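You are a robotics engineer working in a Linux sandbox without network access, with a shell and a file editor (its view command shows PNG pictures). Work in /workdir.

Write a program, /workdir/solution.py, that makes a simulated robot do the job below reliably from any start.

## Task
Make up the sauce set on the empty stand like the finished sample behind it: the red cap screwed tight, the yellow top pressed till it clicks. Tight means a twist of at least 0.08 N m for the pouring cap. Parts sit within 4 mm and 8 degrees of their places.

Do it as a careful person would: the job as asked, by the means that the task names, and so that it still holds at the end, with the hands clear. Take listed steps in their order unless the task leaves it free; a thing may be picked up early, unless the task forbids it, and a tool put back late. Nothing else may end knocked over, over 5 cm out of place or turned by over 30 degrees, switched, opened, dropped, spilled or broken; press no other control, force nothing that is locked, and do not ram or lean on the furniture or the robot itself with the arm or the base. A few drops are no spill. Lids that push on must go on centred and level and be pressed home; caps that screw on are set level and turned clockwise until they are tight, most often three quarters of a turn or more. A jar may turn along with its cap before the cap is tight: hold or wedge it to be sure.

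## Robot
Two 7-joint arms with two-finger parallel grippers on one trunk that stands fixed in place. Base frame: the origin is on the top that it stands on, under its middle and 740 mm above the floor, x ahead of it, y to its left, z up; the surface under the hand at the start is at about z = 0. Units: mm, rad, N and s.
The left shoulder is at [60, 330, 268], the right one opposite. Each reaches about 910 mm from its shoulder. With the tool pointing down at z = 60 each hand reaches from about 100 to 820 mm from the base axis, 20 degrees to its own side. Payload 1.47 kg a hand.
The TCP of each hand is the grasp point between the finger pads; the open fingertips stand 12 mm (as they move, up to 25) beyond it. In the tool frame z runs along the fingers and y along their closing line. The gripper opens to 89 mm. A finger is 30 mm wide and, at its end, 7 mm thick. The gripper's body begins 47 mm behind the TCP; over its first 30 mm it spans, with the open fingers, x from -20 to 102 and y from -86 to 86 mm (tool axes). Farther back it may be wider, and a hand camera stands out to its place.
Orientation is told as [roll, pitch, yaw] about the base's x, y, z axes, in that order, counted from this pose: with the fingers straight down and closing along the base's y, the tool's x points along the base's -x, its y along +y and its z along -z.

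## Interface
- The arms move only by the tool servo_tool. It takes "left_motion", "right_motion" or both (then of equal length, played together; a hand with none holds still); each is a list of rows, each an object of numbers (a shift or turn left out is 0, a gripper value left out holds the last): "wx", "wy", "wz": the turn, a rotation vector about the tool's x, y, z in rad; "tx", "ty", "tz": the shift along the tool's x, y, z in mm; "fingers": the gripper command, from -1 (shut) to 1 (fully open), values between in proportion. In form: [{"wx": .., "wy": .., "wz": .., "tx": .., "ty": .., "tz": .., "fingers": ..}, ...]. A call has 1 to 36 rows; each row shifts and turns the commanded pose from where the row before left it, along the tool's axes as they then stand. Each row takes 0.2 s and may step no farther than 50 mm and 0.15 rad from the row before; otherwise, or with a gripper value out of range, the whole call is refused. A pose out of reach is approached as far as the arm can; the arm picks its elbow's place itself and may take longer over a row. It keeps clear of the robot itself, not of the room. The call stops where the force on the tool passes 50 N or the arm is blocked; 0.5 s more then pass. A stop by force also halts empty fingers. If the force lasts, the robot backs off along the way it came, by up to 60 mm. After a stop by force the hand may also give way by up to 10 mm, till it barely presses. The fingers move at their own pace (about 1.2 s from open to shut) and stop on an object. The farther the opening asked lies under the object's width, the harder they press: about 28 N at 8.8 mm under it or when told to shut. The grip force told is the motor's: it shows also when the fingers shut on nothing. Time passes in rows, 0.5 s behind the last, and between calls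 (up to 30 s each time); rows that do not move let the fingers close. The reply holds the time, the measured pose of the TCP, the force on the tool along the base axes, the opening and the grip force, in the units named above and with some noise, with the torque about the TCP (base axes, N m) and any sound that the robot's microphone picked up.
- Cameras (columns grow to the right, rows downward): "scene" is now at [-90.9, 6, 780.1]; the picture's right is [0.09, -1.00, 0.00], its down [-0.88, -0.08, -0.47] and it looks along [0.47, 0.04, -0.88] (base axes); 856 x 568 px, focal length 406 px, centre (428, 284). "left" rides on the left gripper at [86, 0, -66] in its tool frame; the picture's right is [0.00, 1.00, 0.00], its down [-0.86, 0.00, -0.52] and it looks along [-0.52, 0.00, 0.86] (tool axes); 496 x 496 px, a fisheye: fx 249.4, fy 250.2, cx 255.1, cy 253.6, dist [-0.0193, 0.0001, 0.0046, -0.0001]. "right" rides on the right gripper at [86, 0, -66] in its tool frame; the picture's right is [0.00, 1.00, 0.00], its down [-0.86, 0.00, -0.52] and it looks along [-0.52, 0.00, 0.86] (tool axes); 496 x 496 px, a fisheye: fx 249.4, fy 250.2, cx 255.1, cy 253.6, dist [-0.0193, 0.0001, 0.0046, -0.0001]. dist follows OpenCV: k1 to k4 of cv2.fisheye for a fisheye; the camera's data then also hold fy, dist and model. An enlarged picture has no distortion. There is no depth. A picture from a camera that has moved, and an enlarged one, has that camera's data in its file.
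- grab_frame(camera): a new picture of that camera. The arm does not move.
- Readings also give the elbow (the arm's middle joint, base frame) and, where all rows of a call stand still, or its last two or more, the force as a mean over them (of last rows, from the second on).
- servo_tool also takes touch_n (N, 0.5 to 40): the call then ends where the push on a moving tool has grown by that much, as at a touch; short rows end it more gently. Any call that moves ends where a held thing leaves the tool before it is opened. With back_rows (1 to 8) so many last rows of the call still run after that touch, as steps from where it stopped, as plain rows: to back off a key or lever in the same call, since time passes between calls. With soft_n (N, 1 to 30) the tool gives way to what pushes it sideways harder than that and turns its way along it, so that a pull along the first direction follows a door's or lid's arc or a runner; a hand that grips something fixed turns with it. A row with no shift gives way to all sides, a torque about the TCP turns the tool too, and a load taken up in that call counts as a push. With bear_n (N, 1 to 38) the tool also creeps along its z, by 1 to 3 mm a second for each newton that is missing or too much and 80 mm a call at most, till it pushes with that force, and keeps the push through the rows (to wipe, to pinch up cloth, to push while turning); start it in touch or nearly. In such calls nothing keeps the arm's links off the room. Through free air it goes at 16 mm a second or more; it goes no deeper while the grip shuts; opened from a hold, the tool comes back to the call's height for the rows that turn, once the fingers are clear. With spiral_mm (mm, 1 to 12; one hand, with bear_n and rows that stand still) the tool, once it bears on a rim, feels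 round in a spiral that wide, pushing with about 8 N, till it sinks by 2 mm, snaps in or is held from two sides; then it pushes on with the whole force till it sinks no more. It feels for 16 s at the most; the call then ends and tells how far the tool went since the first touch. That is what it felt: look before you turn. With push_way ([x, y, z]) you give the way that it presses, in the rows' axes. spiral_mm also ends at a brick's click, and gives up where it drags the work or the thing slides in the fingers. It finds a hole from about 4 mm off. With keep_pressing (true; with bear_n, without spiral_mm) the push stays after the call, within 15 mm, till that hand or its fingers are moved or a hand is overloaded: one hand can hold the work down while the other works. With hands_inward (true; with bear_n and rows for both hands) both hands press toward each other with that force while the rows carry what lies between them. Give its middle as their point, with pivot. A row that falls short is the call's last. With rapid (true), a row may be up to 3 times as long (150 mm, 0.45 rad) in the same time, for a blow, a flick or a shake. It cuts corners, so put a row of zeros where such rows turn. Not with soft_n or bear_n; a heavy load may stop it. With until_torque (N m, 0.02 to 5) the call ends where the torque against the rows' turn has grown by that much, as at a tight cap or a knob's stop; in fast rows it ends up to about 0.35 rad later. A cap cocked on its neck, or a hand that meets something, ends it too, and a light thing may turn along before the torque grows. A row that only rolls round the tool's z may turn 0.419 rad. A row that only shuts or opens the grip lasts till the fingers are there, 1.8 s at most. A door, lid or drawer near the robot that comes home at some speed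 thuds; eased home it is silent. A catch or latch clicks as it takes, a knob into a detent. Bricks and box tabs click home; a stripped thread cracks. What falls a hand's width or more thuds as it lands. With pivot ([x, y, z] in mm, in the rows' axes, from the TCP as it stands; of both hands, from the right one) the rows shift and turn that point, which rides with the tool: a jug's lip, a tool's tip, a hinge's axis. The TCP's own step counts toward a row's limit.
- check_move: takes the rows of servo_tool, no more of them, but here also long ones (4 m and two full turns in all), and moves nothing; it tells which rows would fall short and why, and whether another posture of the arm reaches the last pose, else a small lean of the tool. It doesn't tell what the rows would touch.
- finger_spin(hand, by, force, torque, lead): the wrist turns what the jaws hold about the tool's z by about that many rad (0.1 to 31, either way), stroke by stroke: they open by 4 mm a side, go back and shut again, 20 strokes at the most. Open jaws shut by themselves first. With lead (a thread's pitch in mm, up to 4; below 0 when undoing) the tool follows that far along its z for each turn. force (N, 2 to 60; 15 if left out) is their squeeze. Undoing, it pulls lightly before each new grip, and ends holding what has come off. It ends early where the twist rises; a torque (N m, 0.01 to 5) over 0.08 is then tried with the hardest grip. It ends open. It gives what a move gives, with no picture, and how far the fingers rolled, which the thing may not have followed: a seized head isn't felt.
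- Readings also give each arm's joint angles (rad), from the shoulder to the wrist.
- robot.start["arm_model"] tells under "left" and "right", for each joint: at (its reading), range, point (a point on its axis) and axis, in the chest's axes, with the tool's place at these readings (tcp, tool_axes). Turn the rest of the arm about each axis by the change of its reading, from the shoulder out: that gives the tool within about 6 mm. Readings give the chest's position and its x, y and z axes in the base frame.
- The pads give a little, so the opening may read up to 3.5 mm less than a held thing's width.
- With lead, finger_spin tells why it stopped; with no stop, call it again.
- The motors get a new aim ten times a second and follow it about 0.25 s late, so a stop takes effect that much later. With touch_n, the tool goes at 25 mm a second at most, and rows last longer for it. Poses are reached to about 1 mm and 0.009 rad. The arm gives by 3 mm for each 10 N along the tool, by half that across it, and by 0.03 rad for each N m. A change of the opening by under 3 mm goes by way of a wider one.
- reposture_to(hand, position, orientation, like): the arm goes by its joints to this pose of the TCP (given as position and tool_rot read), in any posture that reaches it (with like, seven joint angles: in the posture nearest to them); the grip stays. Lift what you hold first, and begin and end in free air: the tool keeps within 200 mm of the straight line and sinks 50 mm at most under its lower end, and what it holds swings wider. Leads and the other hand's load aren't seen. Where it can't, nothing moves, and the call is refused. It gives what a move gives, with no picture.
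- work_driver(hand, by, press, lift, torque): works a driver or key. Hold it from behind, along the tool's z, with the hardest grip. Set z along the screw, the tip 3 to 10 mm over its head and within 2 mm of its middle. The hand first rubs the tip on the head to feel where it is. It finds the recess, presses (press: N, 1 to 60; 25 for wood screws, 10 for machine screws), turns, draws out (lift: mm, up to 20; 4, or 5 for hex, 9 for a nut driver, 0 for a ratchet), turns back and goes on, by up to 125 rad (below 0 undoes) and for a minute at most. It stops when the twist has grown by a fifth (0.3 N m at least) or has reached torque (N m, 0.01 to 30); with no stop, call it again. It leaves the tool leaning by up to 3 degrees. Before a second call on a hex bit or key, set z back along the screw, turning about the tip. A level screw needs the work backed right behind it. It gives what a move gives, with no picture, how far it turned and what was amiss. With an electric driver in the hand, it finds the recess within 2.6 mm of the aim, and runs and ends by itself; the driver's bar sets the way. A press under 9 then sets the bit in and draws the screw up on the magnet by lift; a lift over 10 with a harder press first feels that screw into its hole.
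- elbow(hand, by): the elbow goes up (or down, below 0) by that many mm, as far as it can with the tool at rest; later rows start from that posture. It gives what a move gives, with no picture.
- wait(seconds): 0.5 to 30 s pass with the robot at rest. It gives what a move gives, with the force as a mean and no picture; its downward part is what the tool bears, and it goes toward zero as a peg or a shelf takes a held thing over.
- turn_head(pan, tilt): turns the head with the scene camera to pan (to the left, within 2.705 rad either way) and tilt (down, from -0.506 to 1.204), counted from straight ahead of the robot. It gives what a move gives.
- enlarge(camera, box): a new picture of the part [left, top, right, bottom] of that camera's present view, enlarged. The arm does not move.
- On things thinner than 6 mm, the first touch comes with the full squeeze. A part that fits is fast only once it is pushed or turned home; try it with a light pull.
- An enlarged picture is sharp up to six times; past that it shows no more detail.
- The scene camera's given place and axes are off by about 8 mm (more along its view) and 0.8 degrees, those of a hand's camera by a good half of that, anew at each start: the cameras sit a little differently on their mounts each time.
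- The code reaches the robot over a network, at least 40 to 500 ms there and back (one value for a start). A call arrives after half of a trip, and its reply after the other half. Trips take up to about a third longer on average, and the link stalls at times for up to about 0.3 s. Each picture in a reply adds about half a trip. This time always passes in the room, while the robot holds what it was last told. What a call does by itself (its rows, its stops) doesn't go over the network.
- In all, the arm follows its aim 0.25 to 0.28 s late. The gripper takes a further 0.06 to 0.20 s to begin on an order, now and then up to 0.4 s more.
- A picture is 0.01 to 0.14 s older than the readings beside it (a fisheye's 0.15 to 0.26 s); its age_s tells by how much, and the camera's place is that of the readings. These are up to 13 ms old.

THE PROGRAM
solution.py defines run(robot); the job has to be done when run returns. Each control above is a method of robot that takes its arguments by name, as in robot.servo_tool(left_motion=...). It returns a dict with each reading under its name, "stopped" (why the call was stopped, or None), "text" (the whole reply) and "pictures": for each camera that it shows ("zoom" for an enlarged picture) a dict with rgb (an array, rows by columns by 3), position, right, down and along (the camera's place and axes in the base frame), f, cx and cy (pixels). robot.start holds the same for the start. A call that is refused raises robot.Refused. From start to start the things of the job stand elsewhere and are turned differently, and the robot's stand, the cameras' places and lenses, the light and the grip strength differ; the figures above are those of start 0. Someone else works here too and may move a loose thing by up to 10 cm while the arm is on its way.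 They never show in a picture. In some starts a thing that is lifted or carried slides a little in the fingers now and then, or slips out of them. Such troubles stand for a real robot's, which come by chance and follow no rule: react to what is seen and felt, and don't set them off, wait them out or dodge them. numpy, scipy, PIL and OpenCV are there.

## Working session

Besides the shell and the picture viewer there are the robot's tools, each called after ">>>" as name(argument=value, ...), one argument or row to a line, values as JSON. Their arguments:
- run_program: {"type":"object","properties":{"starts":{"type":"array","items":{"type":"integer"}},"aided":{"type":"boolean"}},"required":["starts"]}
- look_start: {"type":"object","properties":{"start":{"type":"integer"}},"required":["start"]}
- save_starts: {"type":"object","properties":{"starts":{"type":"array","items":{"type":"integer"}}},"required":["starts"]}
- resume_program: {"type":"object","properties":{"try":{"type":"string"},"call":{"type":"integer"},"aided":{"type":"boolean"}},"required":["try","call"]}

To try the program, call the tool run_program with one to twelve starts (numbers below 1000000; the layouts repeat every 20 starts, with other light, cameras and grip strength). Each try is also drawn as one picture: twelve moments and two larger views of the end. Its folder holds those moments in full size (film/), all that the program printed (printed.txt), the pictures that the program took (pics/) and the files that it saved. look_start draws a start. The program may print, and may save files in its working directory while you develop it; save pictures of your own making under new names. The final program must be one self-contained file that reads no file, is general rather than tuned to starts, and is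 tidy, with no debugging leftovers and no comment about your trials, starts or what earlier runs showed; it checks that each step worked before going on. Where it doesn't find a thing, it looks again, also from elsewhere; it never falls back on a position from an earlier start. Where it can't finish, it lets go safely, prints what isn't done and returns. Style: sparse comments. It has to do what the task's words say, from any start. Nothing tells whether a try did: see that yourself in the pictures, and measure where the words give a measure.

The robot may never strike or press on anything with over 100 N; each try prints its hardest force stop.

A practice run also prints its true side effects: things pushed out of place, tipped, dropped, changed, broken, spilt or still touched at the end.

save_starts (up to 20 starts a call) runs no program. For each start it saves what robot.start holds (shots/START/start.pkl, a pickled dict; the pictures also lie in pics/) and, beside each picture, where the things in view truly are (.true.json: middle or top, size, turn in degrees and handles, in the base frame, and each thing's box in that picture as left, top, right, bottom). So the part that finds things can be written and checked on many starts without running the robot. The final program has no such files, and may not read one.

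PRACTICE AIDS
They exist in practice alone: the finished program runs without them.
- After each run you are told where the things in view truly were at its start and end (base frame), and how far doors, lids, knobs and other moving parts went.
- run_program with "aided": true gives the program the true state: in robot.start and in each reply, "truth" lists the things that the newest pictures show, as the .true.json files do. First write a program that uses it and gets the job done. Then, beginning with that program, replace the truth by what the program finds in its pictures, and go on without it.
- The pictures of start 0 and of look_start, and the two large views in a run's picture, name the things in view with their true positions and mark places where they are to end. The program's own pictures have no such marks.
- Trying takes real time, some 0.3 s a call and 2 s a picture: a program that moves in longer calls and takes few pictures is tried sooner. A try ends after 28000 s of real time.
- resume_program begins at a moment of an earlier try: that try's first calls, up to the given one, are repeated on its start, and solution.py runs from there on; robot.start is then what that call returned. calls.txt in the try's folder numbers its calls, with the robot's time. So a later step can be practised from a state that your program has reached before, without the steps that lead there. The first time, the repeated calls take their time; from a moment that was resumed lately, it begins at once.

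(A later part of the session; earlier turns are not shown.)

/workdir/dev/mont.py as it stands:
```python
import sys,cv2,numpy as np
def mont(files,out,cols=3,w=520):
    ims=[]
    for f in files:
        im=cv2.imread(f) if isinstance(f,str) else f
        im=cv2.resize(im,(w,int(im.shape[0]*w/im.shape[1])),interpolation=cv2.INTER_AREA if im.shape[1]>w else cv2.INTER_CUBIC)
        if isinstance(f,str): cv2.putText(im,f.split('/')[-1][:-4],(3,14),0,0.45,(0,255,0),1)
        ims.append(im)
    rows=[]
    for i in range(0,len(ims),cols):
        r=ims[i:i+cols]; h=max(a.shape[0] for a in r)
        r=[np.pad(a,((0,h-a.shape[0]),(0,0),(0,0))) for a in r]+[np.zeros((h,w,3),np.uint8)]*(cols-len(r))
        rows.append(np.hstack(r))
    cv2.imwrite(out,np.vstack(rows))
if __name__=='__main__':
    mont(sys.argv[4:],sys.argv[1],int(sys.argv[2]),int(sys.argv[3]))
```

View /workdir/dev/m.png

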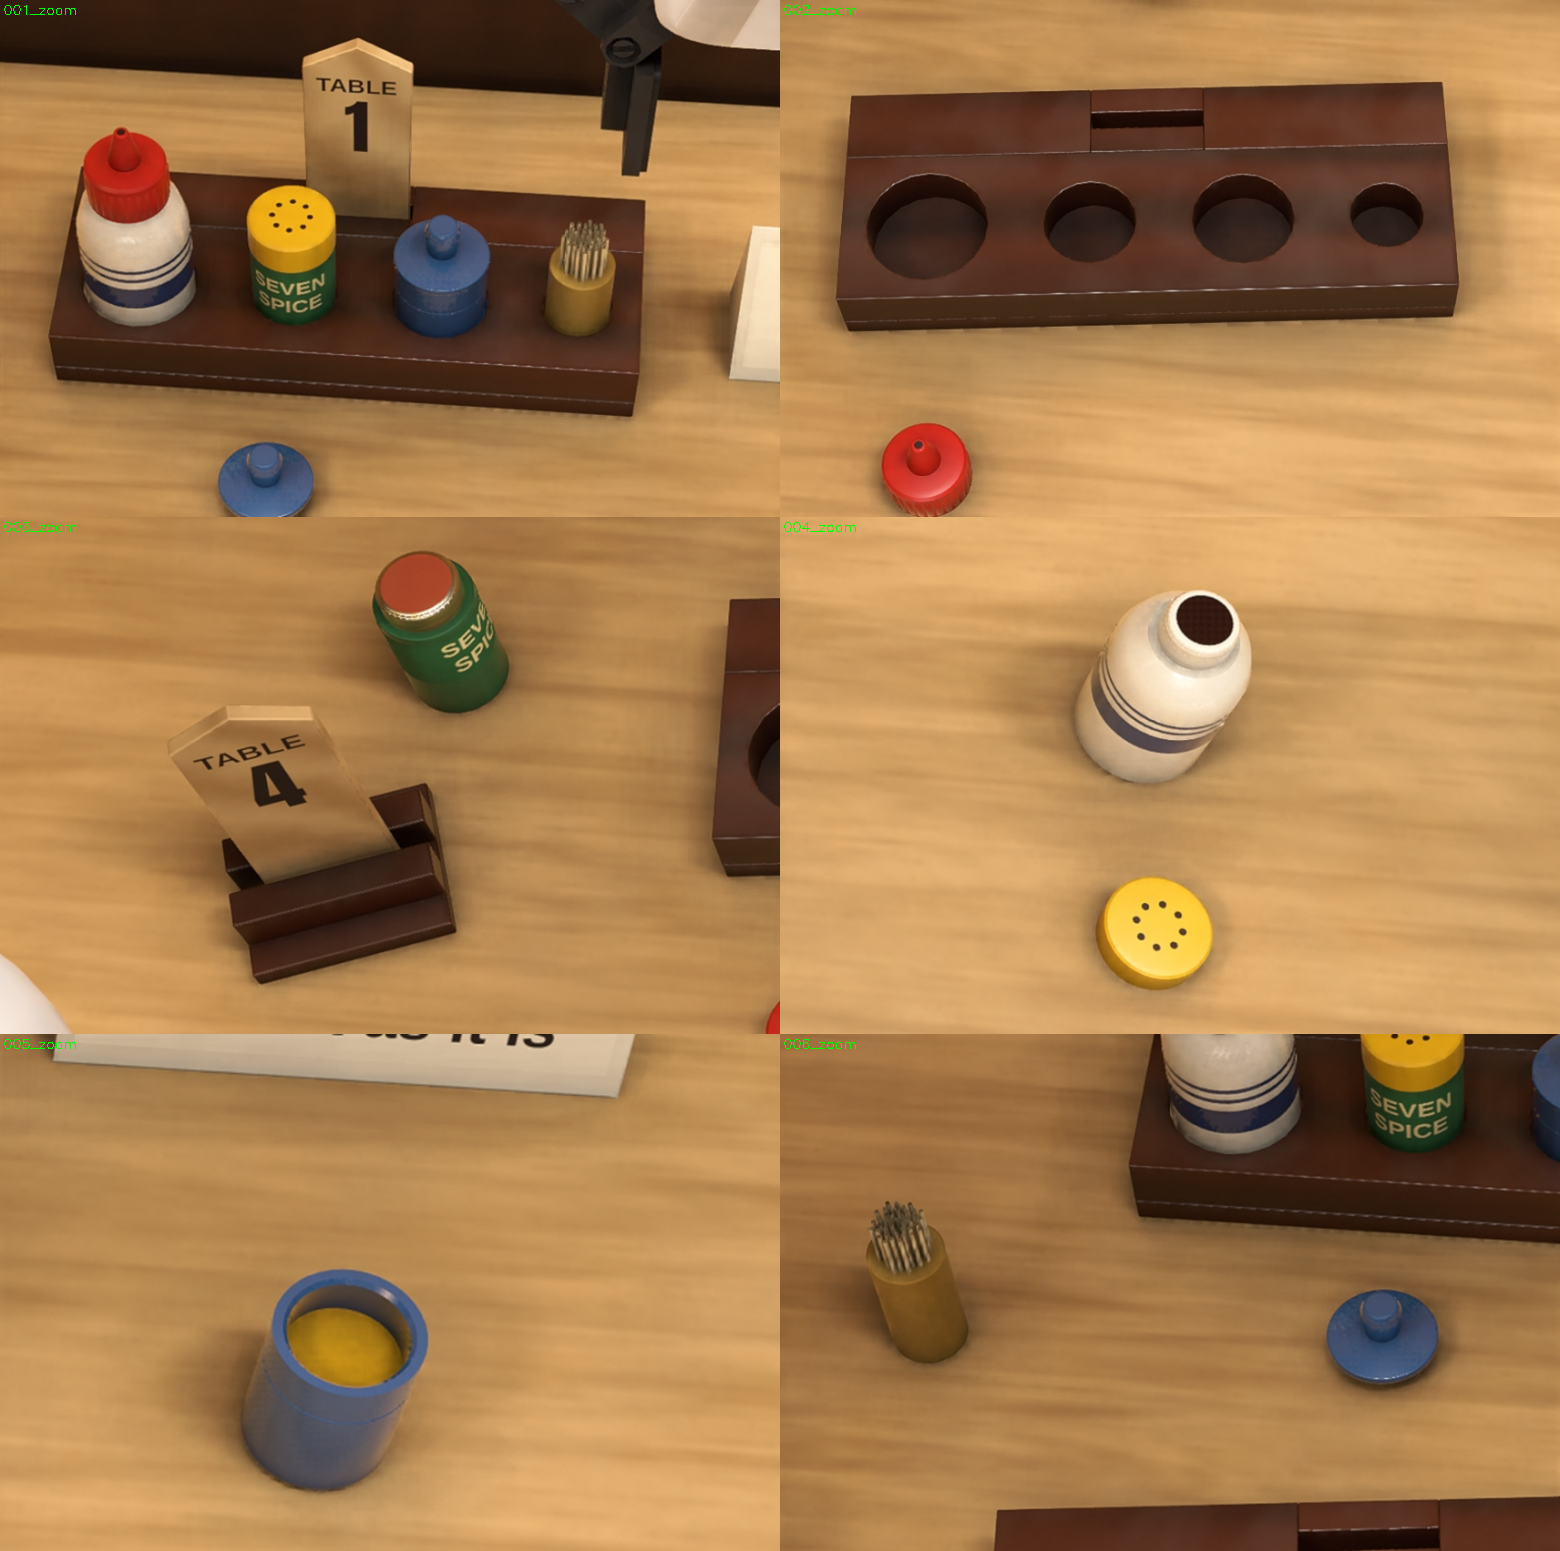

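View /workdir/dev/m2.png

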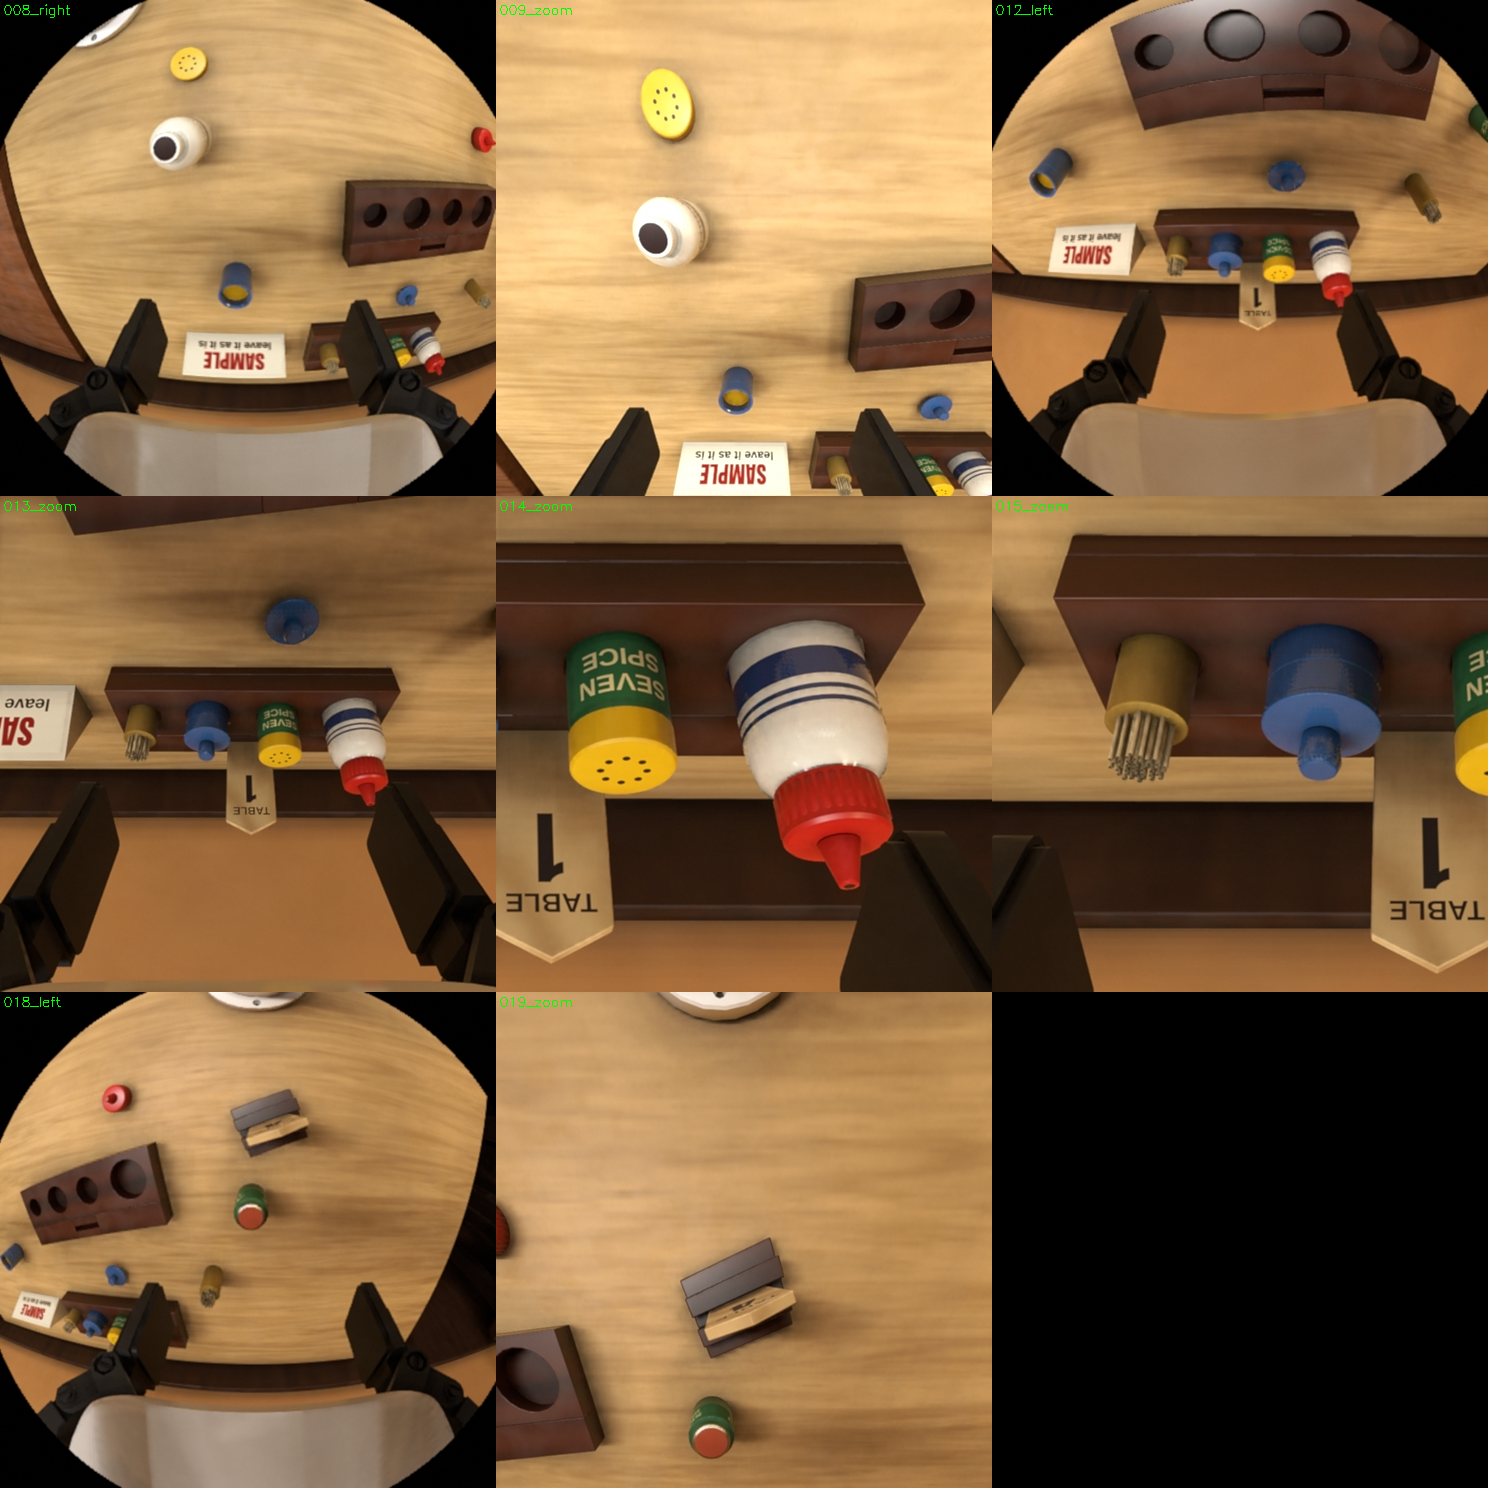

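```bash
cd /workdir; cat > dev/lib0.py <<'EOF'
import numpy as np, pickle, cv2
from scipy.spatial.transform import Rotation as Ro
np.set_printoptions(precision=2,suppress=True,linewidth=200)
R0=np.diag([-1.,1,-1])
def rot(rpy): return Ro.from_euler('xyz',rpy).as_matrix()@R0
def pose_rot(az,tilt=0.): return rot([0,tilt,az-np.pi])
def wrap(a): return (a+np.pi)%(2*np.pi)-np.pi
SH={'left':np.array([60,330.]),'right':np.array([60,-330.])}
def tip(o): return 12+np.sqrt(55**2-(35.465-(89-o)/2)**2)-42.04
def project(c,P):
    d=np.atleast_2d(P)-c['position']; X=np.stack([d@c['right'],d@c['down'],d@c['along']],-1)
    if c.get('model')=='fisheye':
        r=np.hypot(X[:,0],X[:,1]); t=np.arctan2(r,X[:,2]); k=c['dist']; td=t*(1+k[0]*t**2+k[1]*t**4+k[2]*t**6+k[3]*t**8)
        return np.stack([c['cx']+c['f']*td*X[:,0]/r,c['cy']+c['fy']*td*X[:,1]/r],-1)
    return np.stack([c['cx']+c['f']*X[:,0]/X[:,2],c['cy']+c['f']*X[:,1]/X[:,2]],-1)
class B:
    def __init__(s,robot):
        s.robot=robot; s.r=robot.start; s.shots=[]; s.T={}; s.upd(robot.start); s.lens=dict(robot.start.get('pictures',{}))
    def upd(s,r):
        if 'left_position' in r: s.r=r
        for t in r.get('truth',[]): s.T[t['name']]=t
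        return r
    def p(s,h): return np.array(s.r[h+'_position'],float)
    def R(s,h): return rot(s.r[h+'_tool_rot'])
    def az(s,h,p,R):
        a0=np.arctan2(p[1]-SH[h][1],p[0]-SH[h][0]); y=R[:,1]
        return a0+wrap(np.arctan2(y[0],-y[1])*-1*-1-a0) if False else a0+wrap(np.arctan2(y[1],y[0])+np.pi/2-a0)
    def rows(s,h,p,az,tilt=0.,step=40,turn=0.14):
        p0,Ra=s.p(h),s.R(h); p=np.array(p,float)
        a0=s.az(h,p0,Ra); Rb=pose_rot(az,tilt); a1=s.az(h,p,Rb)
        L0=pose_rot(a0).T@Ra; L1=pose_rot(a1).T@Rb; w=Ro.from_matrix(L0.T@L1).as_rotvec()
        n=int(max(np.linalg.norm(p-p0)/step,np.hypot(a1-a0,np.linalg.norm(w))/turn))+1
        rows=[];Rc=Ra
        for i in range(1,n+1):
            Rn=pose_rot(a0+(a1-a0)*i/n)@L0@Ro.from_rotvec(w*i/n).as_matrix()
            t=Rc.T@(p-p0)/n; v=Ro.from_matrix(Rc.T@Rn).as_rotvec()
            rows.append(dict(tx=t[0],ty=t[1],tz=t[2],wx=v[0],wy=v[1],wz=v[2])); Rc=Rn
        return rows
    def servo(s,h,rows,**kw):
        for i in range(0,len(rows),36):
            r=s.upd(s.robot.servo_tool(**{h+'_motion':rows[i:i+36]},**kw))
            if r['stopped']: print('STOP',r['stopped']); break
        return r
    def move(s,h,p,az,tilt=0.,fix=0,step=40,**kw):
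        r=s.servo(h,s.rows(h,p,az,tilt,step),**kw)
        for i in range(fix):
            e=s.p(h)-p
            r=s.servo(h,s.rows(h,p,az,tilt)+[{}])
        return r
    def grip(s,h,o):
        return s.servo(h,[dict(fingers=o/44.5-1)])
    def show(s,h,tag=''):
        r=s.r; ex={k:v for k,v in r.items() if not k.startswith(('left_','right_','chest','head','truth','pictures','text','time','stopped')) and 'joints allow' not in k}
        print(tag,r['time'],h,r[h+'_position'],r[h+'_tool_rot'],'F',r[h+'_contact_force'],'T',r[h+'_torque'],'o',r[h+'_opening'],r[h+'_grip_force'],r['stopped'],ex)
    def cam(s,h):
        R=s.R(h); c=dict(s.lens[h]) if h in s.lens else dict(f=249.4,fy=250.2,cx=255.1,cy=253.6,dist=[-0.0193,0.0001,0.0046,-0.0001],model='fisheye')
        c.update(position=s.p(h)+R@[86,0,-66.5],right=R[:,1],down=R@[-0.856,0,-0.517],along=R@[-0.517,0,0.856]); return c
    def zoom(s,h,c,rad,tag=''):
        c=np.array(c,float); cam=s.cam(h); uv=project(cam,c)[0]; k=250*rad/np.linalg.norm(c-cam['position'])
        box=[int(max(0,uv[0]-k)),int(max(0,uv[1]-k)),int(min(496,uv[0]+k)),int(min(496,uv[1]+k))]
        r=s.upd(s.robot.enlarge(camera=h,box=box)); return s.keep(h,r['pictures']['zoom'],tag,box)
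    def full(s,h,tag=''):
        r=s.upd(s.robot.grab_frame(camera=h)); return s.keep(h,r['pictures'][h],tag,None)
    def keep(s,h,pic,tag,box):
        s.shots.append(dict(pic,hand=h,tag=tag,box=box,p=s.p(h) if h!='scene' else None,R=s.R(h) if h!='scene' else None,opening=s.r.get(h+'_opening'),truth=dict(s.T))); return pic
    def save(s,name): pickle.dump(s.shots,open(name,'wb'))
EOF
cat > dev/e1.py <<'EOF'
def run(robot):
    b=B(robot); D=np.radians
    def view(h,c,az,tilt,dist,rad,tag,full=False):
        R=pose_rot(az,tilt); p=np.array(c,float)-R@(np.array([86,0,-66.5])+dist*np.array([-0.517,0,0.856]))
        b.move(h,p,az,tilt); e=b.p(h)-p; b.move(h,p,az,tilt); e2=b.p(h)-p; b.servo(h,[{},{}]); print(tag,'err',e,e2,b.p(h)-p,b.r[h+'_joint angles'])
        b.zoom(h,c,rad,tag)
        if full: b.full(h,tag)
    b.move('left',[330,380,300],D(170))
    S=[340,87,15]
    for az in (170,100,20,-80):
        view('right',S,D(az),0,290,130,'stand',True)
    view('right',S,D(90),0.4,300,130,'stand',True)
    for n in ('sauce bottle','shaker top','mustard pot'):
        c=b.T[n]['centre']
        view('right',c,D(90),0,230,60,n)
        view('right',c,D(-60),0,230,60,n)
    b.move('right',[330,-380,300],D(-170))
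    for az in (-170,-100,-20,80):
        view('left',S,D(az),0,290,130,'stand',True)
    for n in ('pouring cap','mustard pot lid','toothpick pot','spice tin','table number sign'):
        c=b.T[n]['centre']
        view('left',c,D(-130),0,260,75 if 'sign' in n else 45,n)
        view('left',c,D(20),0,260,75 if 'sign' in n else 45,n)
    b.move('left',[420,60,220],D(-175))
    for c in ([564,140,60],[564,0,50],[614,70,70]):
        view('left',c,D(-175),-0.7,230,75,'sample')
    b.save('e1.pkl')
EOF
cat dev/lib0.py dev/e1.py > solution.py; python3 - <<'EOF'
exec(open('dev/lib0.py').read())
for az in (0,1,2,-2.5):
    R=pose_rot(az,0.3); print(az,np.arctan2(R[1,0],R[0,0]),wrap(np.arctan2(R[1,1],R[0,1])+np.pi/2), R[:,2])
EOF
```

```text
0 1.2246467991473535e-16 0.0 [ 0.3   0.   -0.96]
1 1.0000000000000002 1.0 [ 0.16  0.25 -0.96]
2 2.0 2.0 [-0.12  0.27 -0.96]
-2.5 -2.5 -2.5 [-0.24 -0.18 -0.96]
```

>>> run_program(
  starts=[0],
  aided=true,
)

```text
start 0: the program ran to its end; ended at 215 s after 126 calls; force stops 0; side effects: none; picture: runs/004_start0/film.png
truly, at the start (base frame, mm): sauce stand middle [340.0, 87.0, 15.0], turned -84.0 degrees; sauce bottle middle [260.0, -216.0, 44.0], turned 34.0 degrees; spice tin middle [353.0, 323.0, 31.0], turned 80.0 degrees; mustard pot middle [434.0, -171.0, 23.0], turned -32.0 degrees; toothpick pot middle [469.0, 266.0, 33.0], turned -18.0 degrees; table number sign middle [261.0, 344.0, 66.0], turned -68.0 degrees; mustard pot lid middle [476.0, 98.0, 14.0], turned -76.0 degrees; pouring cap middle [213.0, 164.0, 17.0], turned -40.0 degrees; shaker top middle [178.0, -215.0, 7.0], turned 169.0 degrees; sample mustard pot lid middle [564.0, 30.0, 63.0], turned -90.0 degrees; sample toothpick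 pot middle [564.0, -30.0, 43.0], turned -90.0 degrees; sample pouring cap middle [564.0, 162.0, 101.0], turned -90.0 degrees; sample shaker top middle [564.0, 94.0, 69.0], turned 0.0 degrees; sample mustard pot middle [564.0, 30.0, 33.0], turned -90.0 degrees; sign holder middle [261.0, 344.0, 12.0], turned -68.0 degrees; sample card middle [580.0, -180.0, 35.0], turned -90.0 degrees
truly, at the end (base frame, mm): sauce stand middle [340.0, 87.0, 15.0], turned -84.0 degrees; sauce bottle middle [260.0, -216.0, 44.0], turned 34.0 degrees; spice tin middle [353.0, 323.0, 31.0], turned 80.0 degrees; mustard pot middle [434.0, -171.0, 23.0], turned -32.0 degrees; toothpick pot middle [469.0, 266.0, 33.0], turned -18.0 degrees; table number sign middle [261.0, 344.0, 66.0], turned -68.0 degrees; mustard pot lid middle [476.0, 98.0, 14.0], turned -76.0 degrees; pouring cap middle [213.0, 164.0, 17.0], turned -40.0 degrees; shaker top middle [178.0, -215.0, 7.0], turned 169.0 degrees; sample shaker top middle [564.0, 94.0, 69.0], turned 0.0 degrees; sample mustard pot lid middle [564.0, 30.0, 63.0], turned -90.0 degrees; sample pouring cap middle [564.0, 162.0, 101.0], turned -90.0 degrees; sample spice tin middle [564.0, 94.0, 41.0], turned 0.0 degrees; sample mustard pot middle [564.0, 30.0, 33.0], turned -90.0 degrees; sample table number sign middle [614.0, 70.0, 68.0], turned -90.0 degrees; sample toothpick pot middle [564.0, -30.0, 43.0], turned -90.0 degrees
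06 -1.2  -1.08] [-0.06  0.2   0.12] [-0.16  0.2   0.02] [0.358, -1.309, 0.244, 3.121, 0.244, 1.332, 1.407]
mustard pot err [ 0.9  -0.81  0.52] [-0.6   0.19  0.42] [-0.5   0.09  0.52] [0.684, -0.066, -0.208, 2.34, -0.023, 0.869, -1.073]
mustard pot err [1.25 0.4  0.12] [-0.35  0.3   0.22] [-0.45  0.2   0.02] [0.456, -0.089, -0.129, 2.368, -0.017, 0.869, 1.386]
stand err [ 0.56  0.4  -0.14] [-0.64  0.8  -0.14] [-0.64  0.8  -0.24] [1.471, -0.515, -0.562, 2.546, -0.302, 1.061, -1.848]
stand err [ 0.   -0.14 -0.24] [-0.1   0.06 -0.04] [-0.1  -0.04 -0.14] [1.333, -0.19, -0.466, 2.318, -0.101, 0.998, -0.819]
stand err [ 0.93 -0.43  0.86] [-0.67  0.77  0.96] [-0.57  0.67  1.06] [1.096, -0.11, -0.424, 2.244, -0.054, 0.991, 0.358]
stand err [ 1.4  -0.76 -0.34] [-0.7   0.54  0.36] [-0.6   0.54  0.26] [0.864, -0.417, -0.29, 2.522, -0.136, 1.03, 2.063]
pouring cap err [-0.18 -0.21 -1.16] [-0.18 -0.41  0.24] [-0.08 -0.51  0.34] [1.723, -0.997, -0.635, 2.826, -0.546, 1.264, -0.744]
pouring cap err [-0.6  -0.36  0.64] [ 0.5   0.14 -0.76] [ 0.5   0.14 -0.76] [0.967, -0.798, -0.305, 2.831, -0.253, 1.098, 1.215]
mustard pot lid err [ 0.02  0.69 -1.36] [-0.28 -0.31  0.04] [-0.08 -0.41  0.24] [1.639, 0.126, -1.054, 2.14, 0.136, 0.939, -1.754]
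mustard pot lid err [-0.6   0.24  1.34] [0.7  0.84 0.24] [0.6  0.64 0.34] [1.6, 0.637, -1.379, 1.937, 0.695, 1.166, 0.3]
toothpick pot err [-1.48 -0.81  1.04] [ 0.42 -0.41 -0.16] [ 0.42 -0.21 -0.16] [2.466, 0.34, -2.257, 2.374, 0.305, 1.012, -2.251]
toothpick pot err [ 1.2   0.14 -0.46] [-0.7  -0.36 -0.16] [-0.7  -0.76 -0.26] [1.623, 0.384, -1.621, 2.143, 0.436, 1.056, 0.12]
spice tin err [-0.38 -0.41  0.44] [-0.28 -0.41  0.34] [-0.28 -0.41  0.34] [2.655, 0.843, -2.553, 2.737, 0.466, 1.194, -2.52]
spice tin err [ 0.4  -0.16  0.24] [ 0.2  -0.16  0.14] [ 0.2  -0.16  0.24] [1.841, 0.939, -2.073, 2.484, 0.808, 1.34, -0.368]
table number sign err [-0.48  0.49 -1.76] [-0.38  0.09 -0.56] [-0.38  0.09 -0.56] [2.672, 1.309, -2.742, 2.84, 0.382, 1.588, -2.625]
table number sign err [ 0.4   1.04 -0.86] [ 0.6  -0.36  0.64] [ 0.7  -0.36  0.74] [1.859, 1.288, -2.353, 2.641, 0.752, 1.649, -0.59]
sample err [ 0.25 -0.19 -0.72] [-0.95 -0.59 -0.32] [-0.95 -0.49 -0.42] [2.389, 0.567, -1.613, 2.735, 0.541, -0.007, -2.705]
sample err [-0.55  0.11  0.88] [0.65 0.51 0.88] [0.55 0.41 0.88] [2.227, 0.801, -1.335, 2.372, 0.552, 0.253, -2.454]
sample err [-1.35  1.31 -0.32] [ 0.25 -0.59 -0.12] [ 0.25 -0.69 -0.12] [2.091, 0.651, -1.377, 2.436, 0.473, 0.134, -2.599]
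```

```bash
cd /workdir; ls runs/004_start0; head -14 runs/004_start0/printed.txt; python3 - <<'EOF'
import pickle,sys
sys.path.insert(0,'dev')
from mont import mont
S=pickle.load(open('runs/004_start0/e1.pkl','rb'))
Z=[s for s in S if s['box']]
print([(i,s['tag']) for i,s in enumerate(Z)])
mont([s['rgb'][:,:,::-1] for s in Z if s['tag']=='stand'],'dev/m.png',5,320)
mont([s['rgb'][:,:,::-1] for s in Z if s['tag']!='stand'],'dev/m2.png',5,320)
EOF
```

```text
calls.txt
e1.pkl
film
film.png
pics
printed.txt
solution.py
stand err [ 0.16 -0.2  -0.54] [ 0.16 -0.3   0.66] [ 0.16 -0.3   0.66] [0.915, 0.065, 0.19, 2.058, -0.012, 1.019, -1.854]
stand err [ 0.    1.24 -1.24] [ 0.1  -0.46  0.66] [-0.1  -0.36  0.56] [0.965, 0.288, 0.106, 1.766, -0.035, 1.082, -0.658]
stand err [-0.37 -0.07 -0.94] [ 0.03 -0.07  0.16] [ 0.03 -0.07  0.16] [1.04, 0.311, -0.145, 1.737, 0.045, 1.096, 0.531]
stand err [ 0.6  -0.34  0.86] [-0.3  -0.04 -0.74] [-0.4   0.06 -0.44] [1.117, -0.005, -0.234, 2.142, 0.0, 1.004, 2.274]
stand err [0.5  0.66 0.11] [ 0.6  -0.44 -1.39] [ 0.5  -0.34 -1.39] [1.325, -0.105, -0.426, 2.295, 0.339, 0.656, -0.915]
sauce bottle err [0.4  0.19 0.42] [-0.5   0.39  0.52] [-0.5   0.39  0.52] [0.977, -0.815, -0.328, 2.829, -0.264, 1.11, -0.71]
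sauce bottle err [-0.85 -0.9   0.02] [0.05 0.6  1.12] [-0.06  0.5   1.12] [0.246, -0.852, 0.127, 2.866, 0.105, 1.129, 1.326]
shaker top err [ 0.4   0.29 -0.68] [ 0.6   0.39 -0.28] [ 0.6   0.39 -0.38] [1.089, -1.077, -0.22, 3.06, -0.213, 1.155, -0.492]
shaker top err [-1.06 -1.2  -1.08] [-0.06  0.2   0.12] [-0.16  0.2   0.02] [0.358, -1.309, 0.244, 3.121, 0.244, 1.332, 1.407]
mustard pot err [ 0.9  -0.81  0.52] [-0.6   0.19  0.42] [-0.5   0.09  0.52] [0.684, -0.066, -0.208, 2.34, -0.023, 0.869, -1.073]
mustard pot err [1.25 0.4  0.12] [-0.35  0.3   0.22] [-0.45  0.2   0.02] [0.456, -0.089, -0.129, 2.368, -0.017, 0.869, 1.386]
stand err [ 0.56  0.4  -0.14] [-0.64  0.8  -0.14] [-0.64  0.8  -0.24] [1.471, -0.515, -0.562, 2.546, -0.302, 1.061, -1.848]
stand err [ 0.   -0.14 -0.24] [-0.1   0.06 -0.04] [-0.1  -0.04 -0.14] [1.333, -0.19, -0.466, 2.318, -0.101, 0.998, -0.819]
stand err [ 0.93 -0.43  0.86] [-0.67  0.77  0.96] [-0.57  0.67  1.06] [1.096, -0.11, -0.424, 2.244, -0.054, 0.991, 0.358]
[(0, 'stand'), (1, 'stand'), (2, 'stand'), (3, 'stand'), (4, 'stand'), (5, 'sauce bottle'), (6, 'sauce bottle'), (7, 'shaker top'), (8, 'shaker top'), (9, 'mustard pot'), (10, 'mustard pot'), (11, 'stand'), (12, 'stand'), (13, 'stand'), (14, 'stand'), (15, 'pouring cap'), (16, 'pouring cap'), (17, 'mustard pot lid'), (18, 'mustard pot lid'), (19, 'toothpick pot'), (20, 'toothpick pot'), (21, 'spice tin'), (22, 'spice tin'), (23, 'table number sign'), (24, 'table number sign'), (25, 'sample'), (26, 'sample'), (27, 'sample')]
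```

View /workdir/dev/m.png

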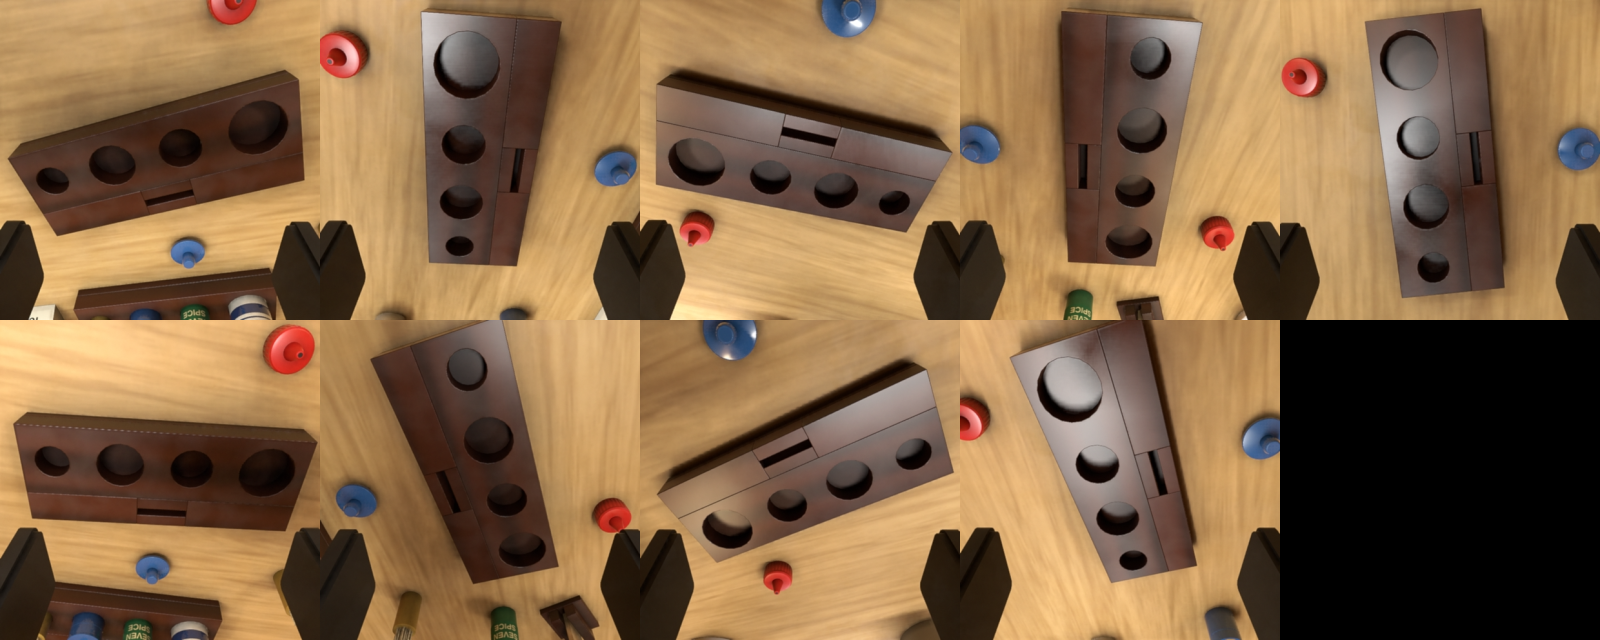

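View /workdir/dev/m2.png

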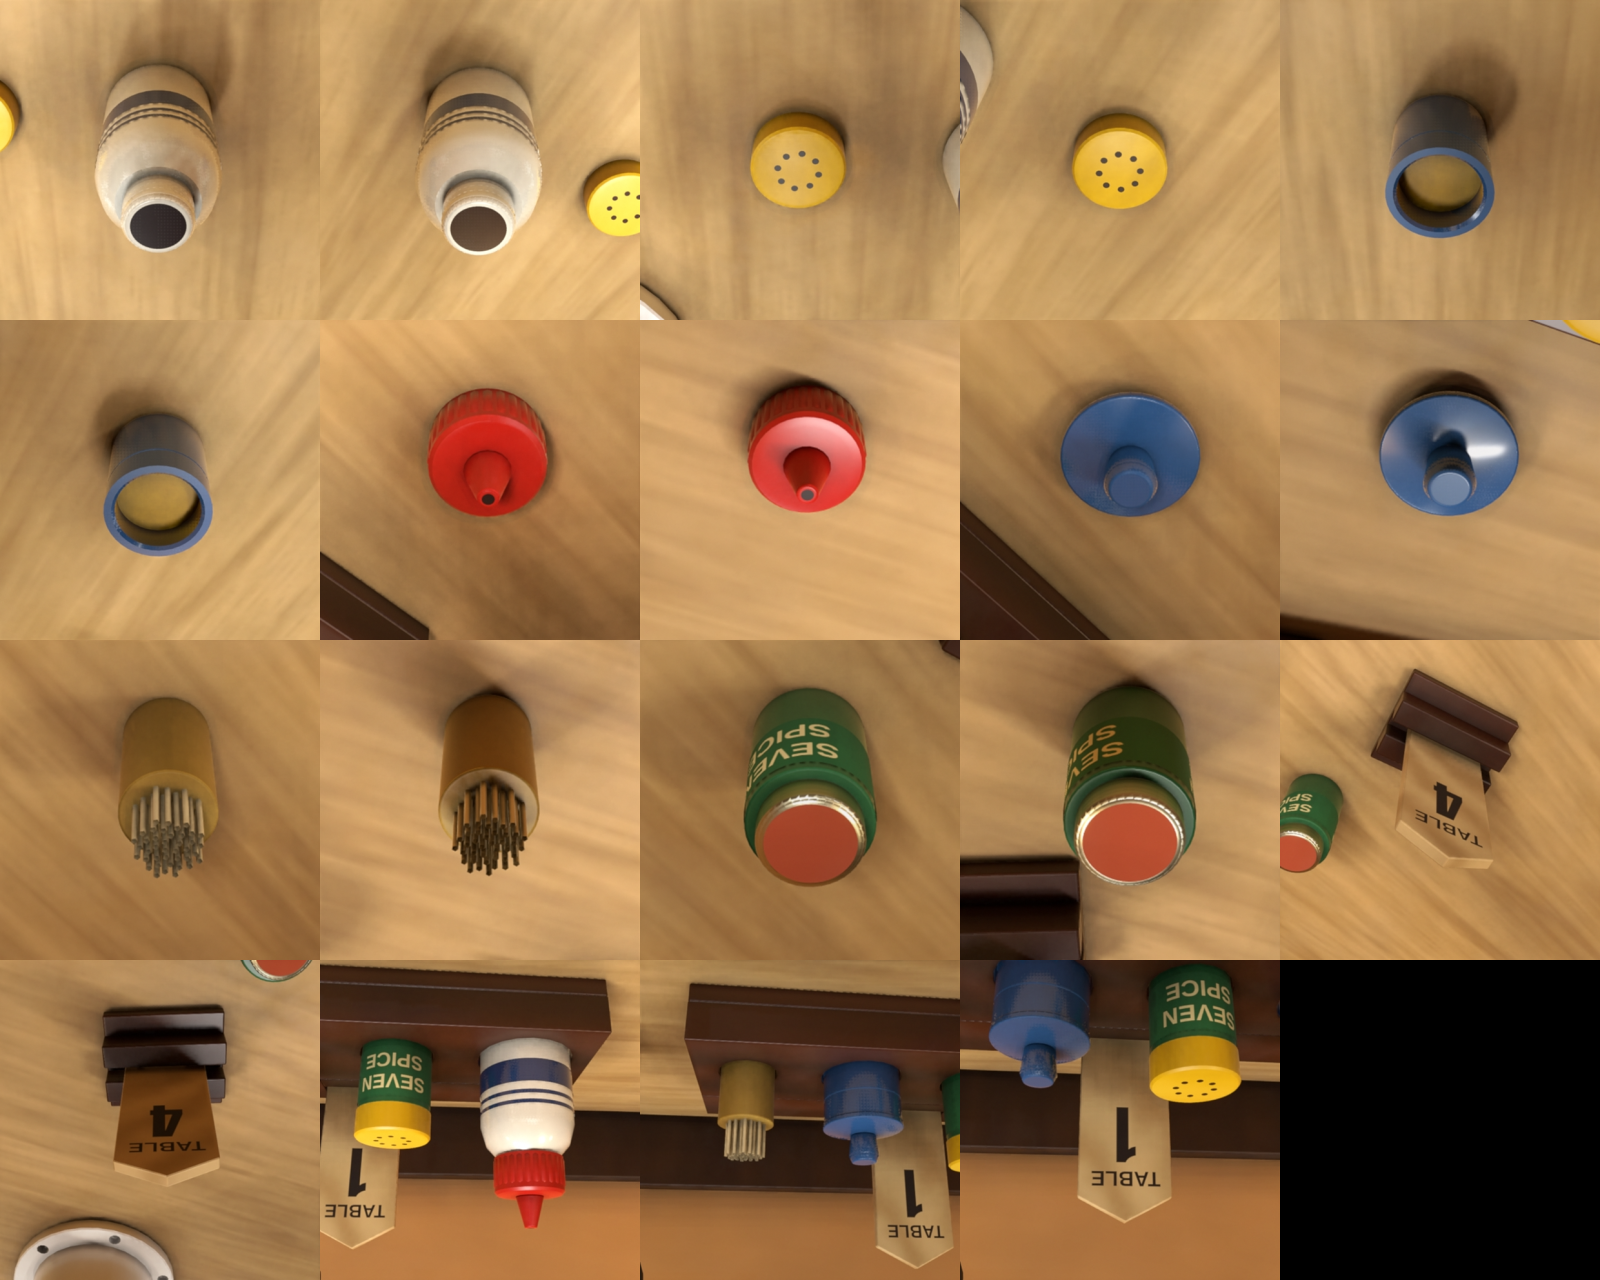

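```bash
cd /workdir; cat > dev/fit0.py <<'EOF'
import numpy as np, cv2, pickle
from scipy.spatial.transform import Rotation as Ro
from scipy.optimize import least_squares
np.set_printoptions(precision=2,suppress=True,linewidth=200)
def rv(w): return Ro.from_rotvec(w).as_matrix()
class View:
    def __init__(s,pic,fix=np.zeros(6)):
        s.pic=pic; s.p0=np.array(pic['position'],float); A=np.stack([pic['right'],pic['down'],pic['along']],1); u,_,vt=np.linalg.svd(A); s.A0=u@vt
        s.f,s.c=pic['f'],np.array([pic['cx'],pic['cy']]); s.rgb=pic['rgb']; s.set(fix)
        lab=cv2.cvtColor(s.rgb.astype(np.float32)/255,cv2.COLOR_RGB2Lab); s.lab=cv2.GaussianBlur(lab,(0,0),0.8)
    def set(s,fix): s.p=s.p0+s.A0@fix[:3]; s.A=s.A0@rv(fix[3:6]); s.k=1+(fix[6] if len(fix)>6 else 0)
    def uv(s,P):
        X=(P-s.p)@s.A; return s.c+s.k*s.f*X[...,:2]/X[...,2:]
    def ray(s,uv):
        uv=np.array(uv,float); d=np.concatenate([(uv-s.c)/s.f/s.k,np.ones(uv.shape[:-1]+(1,))],-1)@s.A.T; return d/np.linalg.norm(d,axis=-1,keepdims=True)
    def hit(s,uv,z):
        d=s.ray(uv); return s.p+d*((z-s.p[2])/d[...,2:])
    def normals(s,P,T):
        a=s.uv(P); t=s.uv(P+0.1*T)-a; t/=np.linalg.norm(t,axis=1,keepdims=True); return a,np.stack([-t[:,1],t[:,0]],1)
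    def edges(s,P,T,reach):
        a,n=s.normals(P,T); k=np.arange(-int(reach)-2,int(reach)+3); t=np.stack([n[:,1],-n[:,0]],1); pr=0
        for o in (-1.5,0,1.5):
            q=(a[:,None]+k[None,:,None]*n[:,None]+o*t[:,None]).astype(np.float32); pr=pr+cv2.remap(s.lab,q[...,0],q[...,1],cv2.INTER_LINEAR,borderMode=cv2.BORDER_REPLICATE)/3
        g=np.linalg.norm(pr[:,2:]-pr[:,:-2],axis=2)/2; k=k[1:-1]
        pk=(g[:,1:-1]>=g[:,:-2])&(g[:,1:-1]>g[:,2:]); sc=np.sqrt(g[:,1:-1])*pk*np.exp(-0.5*(k[1:-1]/reach*1.3)**2)
        j=sc.argmax(1)+1; i=np.arange(len(j)); g0,g1,g2=g[i,j-1],g[i,j],g[i,j+1]
        off=k[j]+0.5*(g0-g2)/np.minimum(g0-2*g1+g2,-1e-6); h,w=s.rgb.shape[:2]
        ok=(sc.max(1)>0)&(a[:,0]>4)&(a[:,0]<w-5)&(a[:,1]>4)&(a[:,1]<h-5)
        return a+np.clip(off,-reach-1,reach+1)[:,None]*n,n,ok*np.clip((g1-0.4)/1.5,0,1)
def line(a,b,step=4):
    a,b=np.array(a,float),np.array(b,float); L=np.linalg.norm(b-a); n=max(int(L/step),1); t=(np.arange(n)+.5)/n
    return a+t[:,None]*(b-a),np.tile((b-a)/L,(n,1))
def ring(c,r,n=40):
    a=np.arange(n)*2*np.pi/n; return np.array(c)+r*np.stack([np.cos(a),np.sin(a),0*a],1),np.stack([-np.sin(a),np.cos(a),0*a],1)
def cat(L): return np.vstack([a for a,b in L]),np.vstack([b for a,b in L])
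def stand(g):
    X,Y,H=g[0]/2,g[1]/2,30; c=[(-X,-Y),(X,-Y),(X,Y),(-X,Y)]
    L=[line((*c[i],H),(*c[(i+1)%4],H),6) if 0 else (np.linspace((*c[i],H),(*c[(i+1)%4],H),(42,18)[i%2])[1:-1],np.tile(np.sign(np.array((*c[(i+1)%4],0))-np.array((*c[i],0))),((40,16)[i%2],1))) for i in range(4)]
    for i in range(4): L.append(ring((g[2+i],g[6],H),g[7+i]))
    c=[(g[11]-g[13],g[12]-g[14]),(g[11]+g[13],g[12]-g[14]),(g[11]+g[13],g[12]+g[14]),(g[11]-g[13],g[12]+g[14])]
    L+=[(np.linspace((*c[i],H),(*c[(i+1)%4],H),(16,5)[i%2])[1:-1],np.tile(np.sign(np.array((*c[(i+1)%4],0))-np.array((*c[i],0))),((14,3)[i%2],1))) for i in range(4)]
    return cat(L)
def place(P,T,x):
    R=rv([0,0,x[2]]); return P@R.T+[x[0],x[1],0],T@R.T
def draw(v,P,k=2,col=(0,255,0)):
    im=cv2.resize(v.rgb[:,:,::-1],None,fx=k,fy=k,interpolation=cv2.INTER_CUBIC)
    for q in (v.uv(P)+.5)*k-.5: cv2.circle(im,(int(q[0]*16),int(q[1]*16)),16,col,-1,cv2.LINE_AA,4)
    return im
EOF
cat > dev/c1.py <<'EOF'
import sys; sys.path.insert(0,'dev')
from fit0 import *
from mont import mont
S=pickle.load(open('runs/004_start0/e1.pkl','rb')); Z=[s for s in S if s['box'] and s['tag']=='stand']
V=[View(s) for s in Z]; g=np.array([256,100,-92,-24,40,100,-16,26,20,22,16,0,34,24,4.]); x=np.array([340,87,np.radians(-84)])
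def solve(obs,fun,x0):
    def res(x): return np.concatenate([w*((v.uv(P)-q)*n).sum(1) for (v,P),(q,n,w) in zip(fun(x),obs)])
    r=least_squares(res,x0,loss='cauchy',f_scale=0.7,x_scale='jac'); return r.x,res(r.x)
obs=[]
for v in V:
    P,T=place(*stand(g),x); fx=np.zeros(6)
    def fun(fx): v.set(fx); return [(v,P)]
    for reach in (14,10,7,4,3):
        o=v.edges(P,T,reach)
        if reach>8: f3,r=solve([o],lambda a:fun(np.r_[a,0,0,0]),fx[:3]); fx[:3]=f3
        else: fx,r=solve([o],fun,fx)
        v.set(fx)
    obs.append(v.edges(P,T,3)); print(fx[:3],np.degrees(fx[3:]),np.median(abs(r)))
for nf in (6,7):
  y=np.r_[x,g,np.zeros(2*nf)]
  def fun(y):
    P,T=place(*stand(y[3:18]),y[:3])
    for v in V: v.set(y[18:18+nf] if v.pic['hand']=='right' else y[18+nf:])
    return [(v,P) for v in V]
  for it in range(3):
    y,r=solve(obs,fun,y); fun(y); P,T=place(*stand(y[3:18]),y[:3]); obs=[v.edges(P,T,3) for v in V]
  print(y[:2],np.degrees(y[2]),y[3:18]); print(y[18:21],np.degrees(y[21:18+nf]),y[18+nf:21+nf],np.degrees(y[21+nf:]),[round(np.median(abs(a)),2) for a in r.reshape(len(V),-1)])
  if nf==6: pickle.dump(dict(right=y[18:24],left=y[24:]),open('dev/cal0.pkl','wb'))
mont([draw(v,P) for v in V[:2]+V[5:7]],'dev/m.png',2,800)
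EOF
python3 dev/c1.py
```

```text
[-3.19 -2.7  -3.33] [-0.48  0.76  0.03] 0.5166651791771415
[ 3.49  2.21 -2.61] [ 0.4  -0.48 -0.46] 0.5491564918964764
[ 3.09 -2.09 -1.71] [-0.47 -0.23 -0.09] 0.7719931347928382
[-0.49  1.69 -2.72] [0.31 0.51 0.21] 0.6933253746542629
[10.36  3.06 -2.84] [ 0.47 -1.76 -0.26] 0.5081397277176196
[-6.72  1.13 -3.94] [-0.85  1.01 -0.  ] 0.5635857189793942
[-4.    6.09 -4.03] [-0.06  0.6   0.42] 0.55583876336856
[-4.74  1.37 -3.2 ] [-0.95  0.54  0.37] 0.6308888013506816
[-1.92  4.59 -4.28] [-0.18  0.01  0.14] 0.5431504808966423
[340.2   86.86] -83.1149454182544 [246.29  95.88 -88.51 -23.16  38.52  96.34 -15.35  24.13  18.4   20.29  14.58  -0.04  32.75  23.37   3.84]
[-0.86  0.65  8.99] [ 0.06  0.49 -0.8 ] [-4.61  3.87  7.7 ] [-0.43  0.66 -0.55] [np.float64(0.46), np.float64(0.22), np.float64(0.26), np.float64(0.28), np.float64(0.18), np.float64(0.3), np.float64(0.23), np.float64(0.29), np.float64(0.31)]
[340.19  86.95] -83.17421147496732 [247.76  96.44 -88.98 -23.21  38.84  96.98 -15.44  24.27  18.51  20.4   14.67   0.05  32.95  23.5    3.86]
[-0.69  0.53  6.05] [ 0.04  0.45 -0.75  0.28] [-4.47  4.3   8.92] [-0.33  0.64 -0.49 -0.62] [np.float64(0.48), np.float64(0.21), np.float64(0.24), np.float64(0.26), np.float64(0.18), np.float64(0.3), np.float64(0.2), np.float64(0.27), np.float64(0.33)]
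```

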